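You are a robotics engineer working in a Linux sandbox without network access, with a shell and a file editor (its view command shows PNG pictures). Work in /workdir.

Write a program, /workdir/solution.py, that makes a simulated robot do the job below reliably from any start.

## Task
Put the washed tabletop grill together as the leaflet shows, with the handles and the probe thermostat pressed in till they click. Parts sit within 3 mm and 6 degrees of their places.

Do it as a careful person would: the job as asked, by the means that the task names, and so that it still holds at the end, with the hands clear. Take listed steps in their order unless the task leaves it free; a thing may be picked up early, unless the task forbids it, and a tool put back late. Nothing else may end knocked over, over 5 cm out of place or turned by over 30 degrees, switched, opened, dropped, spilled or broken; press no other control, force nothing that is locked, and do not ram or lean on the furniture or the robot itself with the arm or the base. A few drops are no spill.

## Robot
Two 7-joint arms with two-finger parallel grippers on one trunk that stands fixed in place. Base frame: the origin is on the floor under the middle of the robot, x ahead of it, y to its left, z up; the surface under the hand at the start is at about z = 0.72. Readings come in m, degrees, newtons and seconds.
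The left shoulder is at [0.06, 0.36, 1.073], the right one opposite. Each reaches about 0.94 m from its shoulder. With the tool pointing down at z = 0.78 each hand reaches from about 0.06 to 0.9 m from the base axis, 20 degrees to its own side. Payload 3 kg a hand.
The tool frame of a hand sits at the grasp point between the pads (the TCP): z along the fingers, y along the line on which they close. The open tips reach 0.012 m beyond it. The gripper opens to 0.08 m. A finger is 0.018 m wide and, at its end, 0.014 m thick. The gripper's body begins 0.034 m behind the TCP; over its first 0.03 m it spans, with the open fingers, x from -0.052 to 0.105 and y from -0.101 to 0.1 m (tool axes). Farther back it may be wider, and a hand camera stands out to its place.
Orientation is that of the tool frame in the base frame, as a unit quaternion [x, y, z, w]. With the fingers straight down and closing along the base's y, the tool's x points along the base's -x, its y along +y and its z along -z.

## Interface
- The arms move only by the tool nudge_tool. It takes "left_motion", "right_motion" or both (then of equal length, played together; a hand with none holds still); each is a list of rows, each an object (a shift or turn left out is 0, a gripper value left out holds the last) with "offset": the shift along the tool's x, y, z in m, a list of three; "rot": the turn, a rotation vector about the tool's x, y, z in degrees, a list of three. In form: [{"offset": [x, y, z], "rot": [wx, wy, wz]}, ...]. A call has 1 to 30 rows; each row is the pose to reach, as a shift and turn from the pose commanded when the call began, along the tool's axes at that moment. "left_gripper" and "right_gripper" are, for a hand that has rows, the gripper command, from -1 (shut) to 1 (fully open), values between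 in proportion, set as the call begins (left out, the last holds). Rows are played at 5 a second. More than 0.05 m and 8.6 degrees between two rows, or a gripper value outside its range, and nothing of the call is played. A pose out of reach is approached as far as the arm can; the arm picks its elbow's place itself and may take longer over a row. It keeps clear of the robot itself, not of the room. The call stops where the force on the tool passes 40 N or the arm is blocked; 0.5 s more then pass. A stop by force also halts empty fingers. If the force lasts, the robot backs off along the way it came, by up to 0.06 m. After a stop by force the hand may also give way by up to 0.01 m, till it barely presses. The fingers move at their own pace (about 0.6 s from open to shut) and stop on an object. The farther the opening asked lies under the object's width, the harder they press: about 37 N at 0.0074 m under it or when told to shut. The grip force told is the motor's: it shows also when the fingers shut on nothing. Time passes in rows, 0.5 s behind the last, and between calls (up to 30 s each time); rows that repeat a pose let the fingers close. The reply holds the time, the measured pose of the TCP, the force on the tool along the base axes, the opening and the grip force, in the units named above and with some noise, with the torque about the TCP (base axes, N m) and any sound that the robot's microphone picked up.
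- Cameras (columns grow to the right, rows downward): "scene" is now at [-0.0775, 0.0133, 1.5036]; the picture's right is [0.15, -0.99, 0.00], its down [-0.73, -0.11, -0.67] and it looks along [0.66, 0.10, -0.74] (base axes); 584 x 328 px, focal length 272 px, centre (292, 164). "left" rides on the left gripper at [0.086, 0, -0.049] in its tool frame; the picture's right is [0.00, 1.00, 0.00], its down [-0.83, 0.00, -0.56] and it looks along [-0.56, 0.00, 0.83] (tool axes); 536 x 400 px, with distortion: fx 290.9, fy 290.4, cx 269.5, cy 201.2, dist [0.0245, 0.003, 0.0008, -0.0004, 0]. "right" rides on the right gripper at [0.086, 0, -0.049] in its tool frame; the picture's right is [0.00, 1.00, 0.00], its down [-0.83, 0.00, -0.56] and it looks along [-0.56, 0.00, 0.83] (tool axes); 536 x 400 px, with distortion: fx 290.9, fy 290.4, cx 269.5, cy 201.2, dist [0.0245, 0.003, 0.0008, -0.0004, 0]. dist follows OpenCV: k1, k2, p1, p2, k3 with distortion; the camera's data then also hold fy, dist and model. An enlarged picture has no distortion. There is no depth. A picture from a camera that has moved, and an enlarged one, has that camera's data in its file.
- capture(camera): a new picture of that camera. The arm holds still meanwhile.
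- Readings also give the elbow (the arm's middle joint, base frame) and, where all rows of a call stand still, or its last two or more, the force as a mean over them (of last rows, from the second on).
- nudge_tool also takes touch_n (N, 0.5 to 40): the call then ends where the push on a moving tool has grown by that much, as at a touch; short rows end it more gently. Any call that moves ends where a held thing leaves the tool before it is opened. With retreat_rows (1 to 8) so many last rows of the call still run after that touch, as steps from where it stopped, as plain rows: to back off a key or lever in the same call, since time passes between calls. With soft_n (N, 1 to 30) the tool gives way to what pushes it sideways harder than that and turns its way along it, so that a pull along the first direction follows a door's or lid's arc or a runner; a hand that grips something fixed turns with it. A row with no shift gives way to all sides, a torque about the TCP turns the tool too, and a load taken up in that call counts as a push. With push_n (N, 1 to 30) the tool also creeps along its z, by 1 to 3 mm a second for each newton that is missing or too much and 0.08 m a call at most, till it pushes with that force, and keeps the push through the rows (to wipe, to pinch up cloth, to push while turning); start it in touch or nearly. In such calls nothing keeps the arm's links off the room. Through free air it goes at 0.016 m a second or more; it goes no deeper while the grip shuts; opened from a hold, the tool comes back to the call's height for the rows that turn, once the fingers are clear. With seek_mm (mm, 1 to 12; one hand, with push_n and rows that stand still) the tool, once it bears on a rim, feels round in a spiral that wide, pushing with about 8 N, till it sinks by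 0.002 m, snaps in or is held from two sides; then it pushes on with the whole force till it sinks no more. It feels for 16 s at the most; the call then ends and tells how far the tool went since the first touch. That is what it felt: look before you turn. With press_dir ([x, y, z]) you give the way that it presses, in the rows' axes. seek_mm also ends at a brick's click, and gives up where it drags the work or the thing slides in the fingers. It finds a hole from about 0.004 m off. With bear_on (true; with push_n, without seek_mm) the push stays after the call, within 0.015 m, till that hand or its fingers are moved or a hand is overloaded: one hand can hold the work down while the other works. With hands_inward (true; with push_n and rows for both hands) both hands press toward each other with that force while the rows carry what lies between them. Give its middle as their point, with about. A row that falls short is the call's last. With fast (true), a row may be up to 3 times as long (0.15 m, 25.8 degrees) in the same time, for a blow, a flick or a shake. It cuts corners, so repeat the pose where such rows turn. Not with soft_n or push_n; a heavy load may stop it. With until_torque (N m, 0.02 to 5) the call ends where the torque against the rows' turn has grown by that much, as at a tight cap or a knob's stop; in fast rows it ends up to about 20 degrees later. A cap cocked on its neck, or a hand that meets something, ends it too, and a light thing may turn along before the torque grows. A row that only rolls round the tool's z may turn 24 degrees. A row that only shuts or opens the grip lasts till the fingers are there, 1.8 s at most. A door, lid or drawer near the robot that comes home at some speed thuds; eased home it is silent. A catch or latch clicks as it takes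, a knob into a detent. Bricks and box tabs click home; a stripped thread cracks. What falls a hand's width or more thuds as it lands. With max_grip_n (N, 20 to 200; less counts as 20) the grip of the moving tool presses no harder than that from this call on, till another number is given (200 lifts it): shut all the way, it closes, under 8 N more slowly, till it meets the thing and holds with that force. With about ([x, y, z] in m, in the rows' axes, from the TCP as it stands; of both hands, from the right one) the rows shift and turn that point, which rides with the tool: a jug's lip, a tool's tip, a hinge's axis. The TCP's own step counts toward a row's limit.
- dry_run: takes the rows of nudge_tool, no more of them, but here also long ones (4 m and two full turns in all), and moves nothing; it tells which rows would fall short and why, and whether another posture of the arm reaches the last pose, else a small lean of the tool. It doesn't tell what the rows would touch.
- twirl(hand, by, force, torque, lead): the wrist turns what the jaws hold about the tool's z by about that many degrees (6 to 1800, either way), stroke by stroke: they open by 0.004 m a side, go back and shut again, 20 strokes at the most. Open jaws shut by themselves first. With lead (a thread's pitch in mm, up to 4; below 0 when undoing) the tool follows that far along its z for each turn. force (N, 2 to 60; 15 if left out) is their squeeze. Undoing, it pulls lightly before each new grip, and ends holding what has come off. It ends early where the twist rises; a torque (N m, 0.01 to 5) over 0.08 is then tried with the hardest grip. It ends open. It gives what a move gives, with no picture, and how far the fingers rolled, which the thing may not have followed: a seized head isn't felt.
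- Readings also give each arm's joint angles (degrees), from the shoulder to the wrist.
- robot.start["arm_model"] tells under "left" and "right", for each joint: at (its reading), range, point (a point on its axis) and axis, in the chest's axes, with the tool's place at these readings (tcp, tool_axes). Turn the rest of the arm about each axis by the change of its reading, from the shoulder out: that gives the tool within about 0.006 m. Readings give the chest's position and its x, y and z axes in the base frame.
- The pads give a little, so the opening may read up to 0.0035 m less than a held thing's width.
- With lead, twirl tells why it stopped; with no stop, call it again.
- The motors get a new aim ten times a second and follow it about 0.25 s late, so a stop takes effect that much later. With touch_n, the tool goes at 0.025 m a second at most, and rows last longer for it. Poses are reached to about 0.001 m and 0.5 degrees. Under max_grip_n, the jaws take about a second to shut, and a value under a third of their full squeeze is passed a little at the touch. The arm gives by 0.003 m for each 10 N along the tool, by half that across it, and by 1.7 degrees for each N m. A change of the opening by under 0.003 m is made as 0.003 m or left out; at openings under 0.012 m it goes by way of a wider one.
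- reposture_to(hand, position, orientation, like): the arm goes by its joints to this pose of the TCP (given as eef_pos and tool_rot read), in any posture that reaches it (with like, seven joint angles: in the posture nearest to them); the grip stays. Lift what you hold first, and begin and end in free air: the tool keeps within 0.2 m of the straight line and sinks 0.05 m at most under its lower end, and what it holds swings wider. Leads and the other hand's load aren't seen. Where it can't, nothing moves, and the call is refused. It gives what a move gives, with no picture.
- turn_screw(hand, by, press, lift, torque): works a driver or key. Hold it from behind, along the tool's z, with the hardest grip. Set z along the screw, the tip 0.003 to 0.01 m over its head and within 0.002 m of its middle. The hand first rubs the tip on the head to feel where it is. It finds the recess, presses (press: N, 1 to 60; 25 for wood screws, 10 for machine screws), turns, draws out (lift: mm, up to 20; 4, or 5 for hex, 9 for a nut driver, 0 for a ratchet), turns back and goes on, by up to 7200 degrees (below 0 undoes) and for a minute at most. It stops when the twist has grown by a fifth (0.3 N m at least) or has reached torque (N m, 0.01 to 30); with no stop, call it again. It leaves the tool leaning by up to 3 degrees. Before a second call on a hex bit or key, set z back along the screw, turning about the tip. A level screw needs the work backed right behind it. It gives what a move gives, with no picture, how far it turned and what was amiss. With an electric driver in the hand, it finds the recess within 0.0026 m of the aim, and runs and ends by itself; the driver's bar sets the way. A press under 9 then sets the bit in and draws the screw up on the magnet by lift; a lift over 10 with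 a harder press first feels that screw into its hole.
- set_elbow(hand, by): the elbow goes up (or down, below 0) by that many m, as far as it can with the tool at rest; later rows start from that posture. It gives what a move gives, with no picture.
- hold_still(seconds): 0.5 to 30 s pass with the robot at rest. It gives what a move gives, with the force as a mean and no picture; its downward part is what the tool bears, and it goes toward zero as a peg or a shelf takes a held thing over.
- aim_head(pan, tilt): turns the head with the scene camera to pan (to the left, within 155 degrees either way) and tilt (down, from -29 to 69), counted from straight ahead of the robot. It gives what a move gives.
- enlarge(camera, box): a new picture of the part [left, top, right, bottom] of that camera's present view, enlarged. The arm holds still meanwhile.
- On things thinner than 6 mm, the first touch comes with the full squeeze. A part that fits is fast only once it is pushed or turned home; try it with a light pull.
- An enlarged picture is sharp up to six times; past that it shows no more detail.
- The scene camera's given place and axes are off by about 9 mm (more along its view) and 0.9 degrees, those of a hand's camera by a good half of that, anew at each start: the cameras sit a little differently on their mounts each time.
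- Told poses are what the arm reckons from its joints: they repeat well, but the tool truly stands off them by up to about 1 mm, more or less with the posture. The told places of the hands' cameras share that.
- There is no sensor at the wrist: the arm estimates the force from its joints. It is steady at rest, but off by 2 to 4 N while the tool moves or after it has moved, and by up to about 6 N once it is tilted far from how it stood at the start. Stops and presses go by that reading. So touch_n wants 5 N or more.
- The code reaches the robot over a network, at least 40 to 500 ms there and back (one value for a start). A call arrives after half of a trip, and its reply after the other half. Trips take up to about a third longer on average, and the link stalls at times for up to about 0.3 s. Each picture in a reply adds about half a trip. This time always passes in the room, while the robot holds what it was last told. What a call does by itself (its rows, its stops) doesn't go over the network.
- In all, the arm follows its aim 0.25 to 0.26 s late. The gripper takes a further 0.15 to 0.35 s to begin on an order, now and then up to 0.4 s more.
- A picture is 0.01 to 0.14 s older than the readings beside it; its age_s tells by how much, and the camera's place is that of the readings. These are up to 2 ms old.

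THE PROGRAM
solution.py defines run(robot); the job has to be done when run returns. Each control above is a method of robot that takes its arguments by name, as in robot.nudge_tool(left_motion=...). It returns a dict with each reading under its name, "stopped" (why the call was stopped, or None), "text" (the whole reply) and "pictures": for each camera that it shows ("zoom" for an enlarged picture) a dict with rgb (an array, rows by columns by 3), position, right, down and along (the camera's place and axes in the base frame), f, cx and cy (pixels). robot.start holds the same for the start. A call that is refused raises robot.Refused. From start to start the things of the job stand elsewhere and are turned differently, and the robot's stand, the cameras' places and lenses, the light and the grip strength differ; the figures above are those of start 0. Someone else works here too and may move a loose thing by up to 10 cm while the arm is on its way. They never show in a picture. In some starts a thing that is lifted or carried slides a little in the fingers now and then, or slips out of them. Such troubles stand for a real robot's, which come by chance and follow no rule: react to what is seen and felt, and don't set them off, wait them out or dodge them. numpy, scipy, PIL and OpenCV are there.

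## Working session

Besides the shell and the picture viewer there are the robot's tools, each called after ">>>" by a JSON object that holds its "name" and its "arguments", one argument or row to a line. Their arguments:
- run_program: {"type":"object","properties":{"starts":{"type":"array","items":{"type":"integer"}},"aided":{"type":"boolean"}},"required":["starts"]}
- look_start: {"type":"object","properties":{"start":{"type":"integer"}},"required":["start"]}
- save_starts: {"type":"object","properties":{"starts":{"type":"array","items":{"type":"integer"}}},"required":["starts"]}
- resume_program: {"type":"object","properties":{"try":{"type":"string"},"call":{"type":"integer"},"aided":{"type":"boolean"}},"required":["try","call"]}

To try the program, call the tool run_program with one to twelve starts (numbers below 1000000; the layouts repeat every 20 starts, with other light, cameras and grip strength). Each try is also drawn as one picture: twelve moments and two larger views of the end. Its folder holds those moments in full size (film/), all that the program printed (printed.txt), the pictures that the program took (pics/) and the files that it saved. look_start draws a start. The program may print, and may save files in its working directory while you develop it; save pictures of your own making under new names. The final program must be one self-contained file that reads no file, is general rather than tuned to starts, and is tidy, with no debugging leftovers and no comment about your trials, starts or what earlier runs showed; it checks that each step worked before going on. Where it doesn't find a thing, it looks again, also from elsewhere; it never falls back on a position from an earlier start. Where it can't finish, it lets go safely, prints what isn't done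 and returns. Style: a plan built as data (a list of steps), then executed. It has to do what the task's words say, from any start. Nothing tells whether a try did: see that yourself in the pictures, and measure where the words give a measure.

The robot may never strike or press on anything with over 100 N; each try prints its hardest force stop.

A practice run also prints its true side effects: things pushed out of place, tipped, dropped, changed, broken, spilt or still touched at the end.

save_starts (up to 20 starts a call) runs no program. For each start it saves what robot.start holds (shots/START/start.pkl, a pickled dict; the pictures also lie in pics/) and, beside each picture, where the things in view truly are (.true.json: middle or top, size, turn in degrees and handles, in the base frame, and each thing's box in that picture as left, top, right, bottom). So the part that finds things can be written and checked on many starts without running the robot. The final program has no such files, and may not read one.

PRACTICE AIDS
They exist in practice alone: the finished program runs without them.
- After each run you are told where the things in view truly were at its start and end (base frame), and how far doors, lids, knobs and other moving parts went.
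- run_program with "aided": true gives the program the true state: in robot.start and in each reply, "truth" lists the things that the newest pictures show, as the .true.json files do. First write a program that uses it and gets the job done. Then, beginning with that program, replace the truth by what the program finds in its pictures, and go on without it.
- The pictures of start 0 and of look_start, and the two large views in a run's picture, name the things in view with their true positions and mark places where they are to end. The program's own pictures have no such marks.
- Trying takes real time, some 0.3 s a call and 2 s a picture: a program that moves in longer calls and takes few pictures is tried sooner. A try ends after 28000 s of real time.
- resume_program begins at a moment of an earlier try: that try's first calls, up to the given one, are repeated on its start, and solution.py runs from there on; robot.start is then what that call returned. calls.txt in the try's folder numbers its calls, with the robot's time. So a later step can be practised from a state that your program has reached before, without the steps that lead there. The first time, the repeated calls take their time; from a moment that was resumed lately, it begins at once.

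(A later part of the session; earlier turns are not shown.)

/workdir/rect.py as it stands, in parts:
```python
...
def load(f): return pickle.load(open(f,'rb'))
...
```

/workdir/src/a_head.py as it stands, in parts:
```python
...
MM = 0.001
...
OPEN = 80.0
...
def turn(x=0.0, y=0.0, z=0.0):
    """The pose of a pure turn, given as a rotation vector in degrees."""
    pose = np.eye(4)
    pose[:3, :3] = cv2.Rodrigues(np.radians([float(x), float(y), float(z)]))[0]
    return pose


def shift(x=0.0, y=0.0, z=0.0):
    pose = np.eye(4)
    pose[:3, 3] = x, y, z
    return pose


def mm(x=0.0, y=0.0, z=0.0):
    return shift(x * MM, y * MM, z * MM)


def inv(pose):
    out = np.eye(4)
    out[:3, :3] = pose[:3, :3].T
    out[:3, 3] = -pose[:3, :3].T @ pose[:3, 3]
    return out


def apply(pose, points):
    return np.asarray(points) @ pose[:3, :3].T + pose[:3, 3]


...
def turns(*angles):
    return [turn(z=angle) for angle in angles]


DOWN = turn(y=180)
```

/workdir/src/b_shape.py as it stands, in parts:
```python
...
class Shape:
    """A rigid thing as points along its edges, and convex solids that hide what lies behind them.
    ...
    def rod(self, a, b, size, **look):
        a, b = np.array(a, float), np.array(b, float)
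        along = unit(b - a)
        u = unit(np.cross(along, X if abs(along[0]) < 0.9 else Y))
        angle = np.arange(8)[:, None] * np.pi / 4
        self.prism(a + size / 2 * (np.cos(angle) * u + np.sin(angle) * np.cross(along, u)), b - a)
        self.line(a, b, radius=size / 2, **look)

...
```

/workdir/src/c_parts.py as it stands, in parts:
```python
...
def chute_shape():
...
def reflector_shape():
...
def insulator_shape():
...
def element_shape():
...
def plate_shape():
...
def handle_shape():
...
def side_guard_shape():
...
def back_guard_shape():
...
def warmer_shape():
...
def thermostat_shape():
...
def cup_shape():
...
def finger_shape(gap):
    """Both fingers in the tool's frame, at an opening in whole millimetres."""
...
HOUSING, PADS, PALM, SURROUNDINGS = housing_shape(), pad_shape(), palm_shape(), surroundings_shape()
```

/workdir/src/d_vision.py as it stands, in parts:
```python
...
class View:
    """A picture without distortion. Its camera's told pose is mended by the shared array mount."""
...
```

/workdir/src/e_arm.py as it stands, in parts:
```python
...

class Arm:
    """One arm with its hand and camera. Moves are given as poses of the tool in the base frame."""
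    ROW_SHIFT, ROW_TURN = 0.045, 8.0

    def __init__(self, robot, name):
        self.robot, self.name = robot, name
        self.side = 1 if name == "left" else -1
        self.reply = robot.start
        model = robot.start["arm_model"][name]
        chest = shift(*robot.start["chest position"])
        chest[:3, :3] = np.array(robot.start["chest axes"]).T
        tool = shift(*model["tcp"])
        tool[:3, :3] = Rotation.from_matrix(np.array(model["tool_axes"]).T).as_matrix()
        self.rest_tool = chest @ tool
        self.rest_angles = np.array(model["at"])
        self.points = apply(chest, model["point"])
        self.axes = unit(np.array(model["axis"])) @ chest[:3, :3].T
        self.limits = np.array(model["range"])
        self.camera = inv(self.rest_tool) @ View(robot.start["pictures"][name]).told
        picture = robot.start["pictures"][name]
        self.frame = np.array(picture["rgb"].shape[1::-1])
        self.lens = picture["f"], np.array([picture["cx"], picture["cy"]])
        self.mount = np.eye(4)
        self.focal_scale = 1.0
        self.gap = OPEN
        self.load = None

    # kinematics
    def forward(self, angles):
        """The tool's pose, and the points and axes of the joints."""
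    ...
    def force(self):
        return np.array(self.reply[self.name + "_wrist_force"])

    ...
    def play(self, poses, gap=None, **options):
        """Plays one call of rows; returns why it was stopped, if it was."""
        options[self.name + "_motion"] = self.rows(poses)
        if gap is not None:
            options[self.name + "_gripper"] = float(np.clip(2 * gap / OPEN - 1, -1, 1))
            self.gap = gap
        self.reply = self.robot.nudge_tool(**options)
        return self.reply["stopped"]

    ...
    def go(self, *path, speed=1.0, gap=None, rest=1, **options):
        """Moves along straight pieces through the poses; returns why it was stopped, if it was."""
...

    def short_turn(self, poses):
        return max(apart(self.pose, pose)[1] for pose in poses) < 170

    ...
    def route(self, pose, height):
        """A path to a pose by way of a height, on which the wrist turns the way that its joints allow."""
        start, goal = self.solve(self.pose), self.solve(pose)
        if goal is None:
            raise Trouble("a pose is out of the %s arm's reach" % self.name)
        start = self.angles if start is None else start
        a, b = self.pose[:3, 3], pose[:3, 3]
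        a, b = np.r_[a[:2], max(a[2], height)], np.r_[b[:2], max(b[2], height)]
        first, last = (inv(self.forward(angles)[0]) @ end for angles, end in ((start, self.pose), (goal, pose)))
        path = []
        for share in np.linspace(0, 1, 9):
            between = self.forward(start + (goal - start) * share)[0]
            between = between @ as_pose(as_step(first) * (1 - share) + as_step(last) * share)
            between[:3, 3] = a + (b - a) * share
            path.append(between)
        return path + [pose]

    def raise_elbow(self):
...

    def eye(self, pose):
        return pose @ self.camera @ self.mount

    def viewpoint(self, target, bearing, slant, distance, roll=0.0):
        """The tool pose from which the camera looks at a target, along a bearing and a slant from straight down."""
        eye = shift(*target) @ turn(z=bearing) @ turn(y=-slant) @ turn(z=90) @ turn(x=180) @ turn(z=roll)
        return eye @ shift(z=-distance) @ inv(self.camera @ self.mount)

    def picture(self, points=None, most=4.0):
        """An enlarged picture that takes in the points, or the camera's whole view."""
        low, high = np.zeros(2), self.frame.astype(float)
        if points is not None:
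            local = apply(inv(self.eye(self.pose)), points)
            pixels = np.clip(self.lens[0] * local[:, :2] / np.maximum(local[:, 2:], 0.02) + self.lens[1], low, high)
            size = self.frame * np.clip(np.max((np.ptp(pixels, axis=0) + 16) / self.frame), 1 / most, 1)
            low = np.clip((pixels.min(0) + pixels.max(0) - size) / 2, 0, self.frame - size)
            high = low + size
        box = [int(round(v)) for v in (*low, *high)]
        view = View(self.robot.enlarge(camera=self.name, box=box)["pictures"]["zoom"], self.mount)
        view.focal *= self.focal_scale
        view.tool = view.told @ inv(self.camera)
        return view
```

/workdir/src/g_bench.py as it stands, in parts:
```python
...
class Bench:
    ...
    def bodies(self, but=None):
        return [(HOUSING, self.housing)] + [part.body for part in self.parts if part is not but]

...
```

```bash
cd /workdir; cat exp/e5.py; cat runs/008_start5/printed.txt | cut -c1-260 | tail -22; head -c 600 runs/008_start5/calls.txt
```

```text
def run(robot):
    L,R=Arm(robot,'left'),Arm(robot,'right')
    travel(R,shift(.42,-.45,1.02)@DOWN); travel(L,shift(.42,.48,1.02)@DOWN)
    H=find_housing(robot); print(H[:3,3],heading(H)); H=calib(L,H)
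    S=plate_shape(); P=shift(.435,.406,.726)@turn(z=4); a=L
    for roll,cx,cz in((0,79,20),(12,79,19.5),(20,79,19)):
        G=grasp((cx,0,cz),-90,0,roll)@mm(z=-3)
        print('--- roll',roll,'tool z in plate',G[:3,2])
        travel(a,mm(z=80)@P@G,.9,gap=14); v=shot(a)
        f=max([fit(S,p,[v],spread(3,3,1,.3,.3,2)) for p in search(v,S,P,(25,27),.03,np.arange(-6,7,1),grid=1.5)],key=lambda f:f.score); P=f.pose; print('plate',P[:3,3]*1000,np.degrees(as_step(P)[3:]),f.score)
        P=shift(*P[:3,3])@turn(z=heading(P))
        g=P@G; a.go(g@mm(z=-12),speed=.5); a.settle(g@mm(z=-12)); 
        print(a.go(g@mm(z=8),speed=.02,touch_n=5),rel(g,a.pose),a.force)
        g=a.pose@mm(z=-1.0); a.go(g,speed=.1,rest=3); print('free',rel(P@G,a.pose),a.force)
        a.go(a.pose,gap=0,rest=5); g=a.pose; f0,t0=a.force,torque(a); print('gap',a.opening,a.reply['left_gripper_force'],f0,t0,rel(P@G,a.pose))
        I=inv(a.pose)@P
        for z in(4,10,20,35):
            st=a.go(mm(z=z)@g,speed=.08,rest=3); v=shot(a,name=f'p_{roll}_{z}')
            f=fit(S,v.tool@I,[v],spread(1.5,1,4,1,4,.5)); I=inv(v.tool)@f.pose
            print(z,st,'gap',a.opening,'F',a.force-f0,'T',torque(a)-t0,'tool',rel(g,a.pose),'plate',rel(P,f.pose),round(f.score,2))
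            if st: break
        if not st:
            a.reply=robot.hold_still(seconds=8); v=shot(a); f=fit(S,v.tool@I,[v],spread(1.5,1,4,1,4,.5)); print('held gap',a.opening,a.force-f0,torque(a)-t0,rel(P,f.pose))
            print(a.go(mm(z=.5)@g,speed=.1,touch_n=12))
        a.go(a.pose,gap=14,rest=4); a.go(a.pose@mm(z=-40),speed=.3)
plate [433.52 405.05 725.92] [-0.07 -0.08  4.11] 0.8621428126099822
stopped in row 17 (left hand): the force on the tool changed by as much as was asked; the commanded pose now lies on the row's line, as far along as the tool got [-0.4   0.16 -1.3  -0.22  0.   -0.12] [ 0.3 -0.1  0.1]
free [-0.39 -0.16 -2.36 -0.22  0.   -0.12] [ 0.5 -0.1 -0.3]
gap 5.7 34.7 [ 1.4  0.1 -0.5] [-0.23 -0.35 -0.05] [-0.41  0.17 -2.23 -1.04 -0.02 -0.04]
4 None gap 5.7 F [-1.3 -0.1 -5.5] T [ 0.15 -0.1   0.03] tool [-0.09 -0.64 -2.22 -0.   -0.02 -0.16] plate [-1.52 -1.15 -4.53 -0.03 -0.75  0.27] 0.63
10 None gap 5.7 F [-1.3 -1.1 -6. ] T [ 0.31 -0.06 -0.03] tool [  0.26  -1.77 -11.88   0.57   0.09  -0.09] plate [-1.03 -1.38  4.36 -0.37 -0.65  0.41] 0.62
20 None gap 5.7 F [-0.5 -0.5 -4.9] T [ 0.33  0.05 -0.04] tool [  0.5   -3.73 -19.45   0.26  -0.36   0.36] plate [-1.92 -0.84 10.99 -1.13 -0.56  0.01] 0.66
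35 None gap 5.7 F [-0.5 -0.4 -6.4] T [0.34 0.12 0.07] tool [ -0.1   -6.78 -34.44   0.08   0.07  -0.17] plate [-1.84 -1.99 25.61 -0.76 -0.93  0.57] 0.66
held gap 5.7 [-0.4 -0.4 -6.5] [0.35 0.13 0.07] [-1.83 -2.07 25.81 -0.47 -0.68  0.58]
None
--- roll 20 tool z in plate [-0.34 -0.   -0.94]
left t 120.9 err [-0.74 -0.4  -0.34] 0.31 q [  4.1  19.2 -10.  131.4   3.4  49.3 -94.5] F [ 1.3 -1.1  1.1] 
plate [432.55 404.42 725.95] [-0.15 -0.09  4.63] 0.8325146134650241
stopped in row 17 (left hand): the force on the tool changed by as much as was asked; the commanded pose now lies on the row's line, as far along as the tool got [ 0.41  0.06 -0.48  0.21  0.18  0.07] [ 1.5 -0.2  0.9]
free [-0.6  -0.33 -1.61  0.14  0.1   0.08] [1.4 0.  0.2]
gap 7.7 35.3 [ 2.8 -0.7  0.5] [-0.06 -0.3   0.02] [-0.35  0.38 -1.76 -0.59 -0.3   0.32]
4 None gap 7.7 F [-2.  -0.3 -6.1] T [ 0.15 -0.03 -0.02] tool [ 0.22 -1.25 -2.1   0.    0.    0.  ] plate [-2.02 -0.7   5.87 -0.29  3.07 -0.17] 0.81
10 None gap 7.7 F [-1.8 -0.6 -6.4] T [ 0.21  0.05 -0.04] tool [  0.29  -3.35 -10.8    0.65   0.01  -0.09] plate [-2.9  -0.8  14.88 -0.12  4.89 -0.06] 0.8
20 None gap 7.7 F [-1.2  0.  -6.4] T [ 0.13  0.12 -0.15] tool [ -0.86  -6.12 -18.41   0.09   0.07  -0.1 ] plate [-2.63 -2.3  22.17 -0.09  4.35 -0.06] 0.8
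35 None gap 7.5 F [-1.  -0.6 -6. ] T [0.2  0.15 0.03] tool [  0.09 -12.15 -33.36   0.09   0.07  -0.1 ] plate [-3.42 -0.92 38.43 -0.03  4.43 -0.08] 0.8
held gap 7.5 [-1.  -0.6 -5.9] [0.21 0.14 0.03] [-3.47 -0.99 38.59  0.05  4.59 -0.12]
None
1 1.9 s nudge_tool
2 5.0 s nudge_tool
3 5.4 s capture
4 9.2 s nudge_tool
5 9.5 s enlarge
6 12.6 s nudge_tool
7 12.9 s enlarge
8 17.3 s nudge_tool
9 17.6 s enlarge
10 20.9 s nudge_tool
11 21.2 s enlarge
12 24.5 s nudge_tool
13 24.9 s enlarge
14 29.6 s nudge_tool
15 29.9 s enlarge
16 32.2 s nudge_tool
17 33.6 s nudge_tool
18 35.1 s nudge_tool
19 36.5 s nudge_tool
20 40.5 s nudge_tool
21 42.2 s nudge_tool
22 44.9 s nudge_tool
23 46.9 s nudge_tool
24 47.2 s enlarge
25 49.7 s nudge_tool
26 50.0 s enlarge
27 52.5 s nudge_tool
28 52.9 s enlarge
29 55.8 s nudge_tool
30 56.1 s enlarge
31 65.2 s hold_st
```

```bash
cd /workdir; cat > src/f_kinds.py <<'E'
# ---------------------------------------------------------------------------------------------------------- kinds

@dataclass(eq=False)
class Hold:
    """The tool's pose in a part's frame, the part's width there, and how wide the hand opens round it."""
    pose: np.ndarray
    width: float
    opening: int
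    cost: float


def holds(point, yaws, width, opening, tilts=(0,), roll=0, cost=0.0):
    """Holds at a point. At yaw 0 the fingers close along the part's y; a tilt above 0 raises the camera."""
    return [Hold(mm(*point) @ turn(z=yaw) @ DOWN @ turn(y=tilt) @ turn(x=roll), width, opening,
                 cost + abs(tilt - tilts[0]) / 12) for yaw, tilt in itertools.product(yaws, tilts)]


@dataclass(eq=False)
class Kind:
    name: str
    shape: Shape
    holds: list
    tone: tuple                                                 # least and most brightness, and most colour
    grid: float                                                 # the step at which pictures are searched, mm
    count: int = 1
    twins: list = field(default_factory=lambda: turns(0))       # turns after which it is the same
    rests: list = field(default_factory=lambda: [np.eye(4)])    # how it may lie on a level top
    slack: tuple = (0, 6, -6, 11, -11)                          # angles by which the closing fingers may right it
    reach_down: float = 0.0                                     # how far past the hold the tips feel for it, mm
    speed: float = 1.0


DARK, GREY, WHITE, MIRROR = (0.15, 0.7, 0.55), (0.35, 1.7, 0.52), (0.72, 3.0, 0.5), (0.15, 1.1, 1.0)
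TILTS, WIDE_TILTS = (0, 15, -15), (0, 15, -15, 30, -30)
HALF_TURN = turns(0, 180)
IN_RACK = [turn(x=3), turn(x=-3)]
GUARD_SLACK = (0, 4, -4, 8, -8, 12, -12, 16, -16, 20, -20)

CHUTE = Kind("grease chute", chute_shape(), holds((0, 0, 30), [0], 40, 50, WIDE_TILTS), GREY, 1.0,
             twins=HALF_TURN, slack=(0,))
REFLECTOR = Kind("heat reflector", reflector_shape(), holds((0, 0, 17), [90, -90], 3, 20, TILTS), GREY, 2.0, speed=0.7)
INSULATOR = Kind("insulator", insulator_shape(),
                 holds((0, 0, 28), [0], 18, 26, TILTS) + holds((0, 0, 29.5), [0], 18, 26, (30, -30), cost=3)
                 + holds((-7, 0, 20), [0], 18, 30, [-52], cost=3) + holds((-5, 0, 13), [0], 18, 30, [-90]),
                 WHITE, 1.0, count=4, slack=(0,), rests=[np.eye(4), mm(z=9) @ turn(y=90)],
                 twins=[yaw @ end for yaw in turns(*range(0, 360, 15)) for end in (np.eye(4), mm(z=26) @ turn(x=180))])
ELEMENT = Kind("heating element", element_shape(), holds((0, 0, 17), [90, -90], 44, 54, TILTS), DARK, 1.5, speed=0.7)
PLATE = Kind("cooking plate", plate_shape(),
             holds((80, 0, 24.7), [-90], 5.5, 14, roll=12) + holds((80, 0, 24.7), [90], 5.5, 14, roll=-12), DARK, 2.5,
             slack=(0,), reach_down=7, speed=0.5)
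HANDLE = Kind("carrying handle", handle_shape(), holds((0, 0, 42), [0], 16, 26, TILTS), DARK, 1.5,
              count=2, twins=HALF_TURN, slack=(0,))
SIDE_GUARD = Kind("sloped splash guard", side_guard_shape(), holds((25, 0, 61), [0, 180], 2, 10, TILTS), MIRROR, 1.5,
                  count=2, rests=IN_RACK, slack=GUARD_SLACK, speed=0.8)
BACK_GUARD = Kind("long splash guard", back_guard_shape(), holds((0, 0, 69), [0], 2, 10, WIDE_TILTS), MIRROR, 2.0,
                  twins=HALF_TURN, rests=IN_RACK, slack=GUARD_SLACK, speed=0.8)
WARMER = Kind("bun warmer", warmer_shape(), holds((0, 0, 18), [90], 46, 54, WIDE_TILTS), GREY, 2.0,
              twins=HALF_TURN, speed=0.8)
THERMOSTAT = Kind("probe thermostat", thermostat_shape(),
                  holds((-32, 0, 18), [180], 40, 52, (35, 25)) + holds((-32, 0, 18), [0, 180], 40, 52), GREY, 1.5,
                  slack=(0,))
CUP = Kind("grease cup", cup_shape(),
           holds((-47, 0, 19), [180], 22, 34, (35, 25)) + holds((-43, 0, 17), [0, 180], 22, 34), DARK, 2.0, slack=(0,))


E
python3 - <<'E'
s=open('/workdir/src/e_arm.py').read()
s=s.replace('''        self.gap = OPEN
        self.load = None
''','''        self.load = None                # the part in the fingers
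        self.grip = None                # its pose in the tool's frame
        self.home = shift(0.42, 0.46 * self.side, 1.02) @ DOWN
''')
s=s.replace("            self.gap = gap\n","")
s=s.replace('''    # moves
''','''    def bodies(self, tool, gap=None):
        """The hand at a pose, with what it holds."""
        hand = [(finger_shape(round(self.opening if gap is None else gap)), tool), (PALM, tool)]
        return hand + ([(self.load.kind.shape, tool @ self.grip)] if self.load else [])

    def limbs(self):
        """The upper arm and the forearm where they are now."""
        shape, points = Shape(1000), self.forward(self.angles)[1] / MM
        shape.rod(points[1], points[3], 150)
        shape.rod(points[3], points[5], 130)
        return shape, np.eye(4)

    # moves
''')
s=s.replace('''    def short_turn(''','''    def feel(self, pose, force, stride=1.2):
        """Creeps to a pose, by so many millimetres a row, till it is there or the push has grown by the force."""
        return self.go(pose, speed=stride * MM / self.ROW_SHIFT, touch_n=force)

    def set_gap(self, gap):
        return self.play([self.pose] * 4, gap)

    def short_turn(''')
a=s.index("        path = []\n        for share"); 
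s=s.replace("        return path + [pose]\n","        return path\n").replace('"""A path to a pose by way of a height, on which the wrist turns the way that its joints allow."""','"""A path at a height from over the tool to over a pose, on which the wrist turns as its joints allow."""')
a=s.index("    def picture(")
s=s[:a]+'''    def picture(self, points=None):
        """An enlarged picture that takes in the points, or the camera's whole view."""
        view = self.camera.picture(self.pose, points)
        view.tool = view.told @ inv(self.camera.place)
        view.blockers = [(finger_shape(round(self.opening)), view.tool)]
        return view


'''
s=s.replace('''    def eye(self, pose):
        return pose @ self.camera @ self.mount

''','').replace("inv(self.camera @ self.mount)","inv(self.camera.place @ self.camera.mount)")
a=s.index("        self.camera = inv("); b=s.index("        self.load = None")
s=s[:a]+"        self.camera = Camera(robot, name, self.pose)\n"+s[b:]
s=s.replace('''class Arm:''','''class Camera:
    """A camera on a carrier: a hand, or for the head camera the robot's base."""

    def __init__(self, robot, name, carrier):
        self.robot, self.name = robot, name
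        self.first = View(robot.start["pictures"][name])
        self.place = inv(carrier) @ self.first.told
        self.mount = np.eye(4)
        self.focal_scale = 1.0

    def picture(self, carrier, points=None, most=5.0):
        frame = self.first.size
        low, high = np.zeros(2), frame.astype(float)
        if points is not None:
            local = apply(inv(carrier @ self.place @ self.mount), points)
            pixels = self.first.focal * local[:, :2] / np.maximum(local[:, 2:], 0.02) + self.first.centre
            pixels = np.clip(pixels, low, high)
            size = frame * np.clip(np.max((np.ptp(pixels, axis=0) + 10) / frame), 1 / most, 1)
            low = np.clip((pixels.min(0) + pixels.max(0) - size) / 2, 0, frame - size)
            high = low + size
        box = [int(round(v)) for v in (*low, *high)]
        view = View(self.robot.enlarge(camera=self.name, box=box)["pictures"]["zoom"], self.mount)
        view.focal *= self.focal_scale
        return view


class Arm:''')
open('/workdir/src/e_arm.py','w').write(s)
E
sed -n 1,60p src/e_arm.py | head -5; python3 - <<'E'
import pickle
s=pickle.load(open('/workdir/shots/0/start.pkl','rb')); print(s.keys()); print(s['text'][:300] if 'text' in s else '')
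E
```

```text
# ----------------------------------------------------------------------------------------------------------- arms

class Camera:
    """A camera on a carrier: a hand, or for the head camera the robot's base."""

dict_keys(['stopped', 'text', 'time', 'left_eef_pos', 'left_tool_rot', 'left_wrist_force', 'left_wrist_torque', 'left_finger_gap', 'left_gripper_force', 'left_joint angles', 'left_elbow', 'right_eef_pos', 'right_tool_rot', 'right_wrist_force', 'right_wrist_torque', 'right_finger_gap', 'right_gripper_force', 'right_joint angles', 'right_elbow', 'chest position', 'chest axes', 'head pan, tilt', 'pictures', 'arm_model'])
time: 0.0
left_eef_pos: [0.5476, 0.3631, 1.0255]
left_tool_rot: [0.001, 1.0, -0.001, 0.0]
left_wrist_force: [0.0, 0.0, 0.0]
left_wrist_torque: [0.0, 0.0, 0.0]
left_finger_gap: 0.08
left_gripper_force: 0.0
left_joint angles: [-0.8, -7.1, 0.4, 134.0, 0.1, 53.1, -0.5]
left_elbow: [0.103, 0.3601, 1.3969
```

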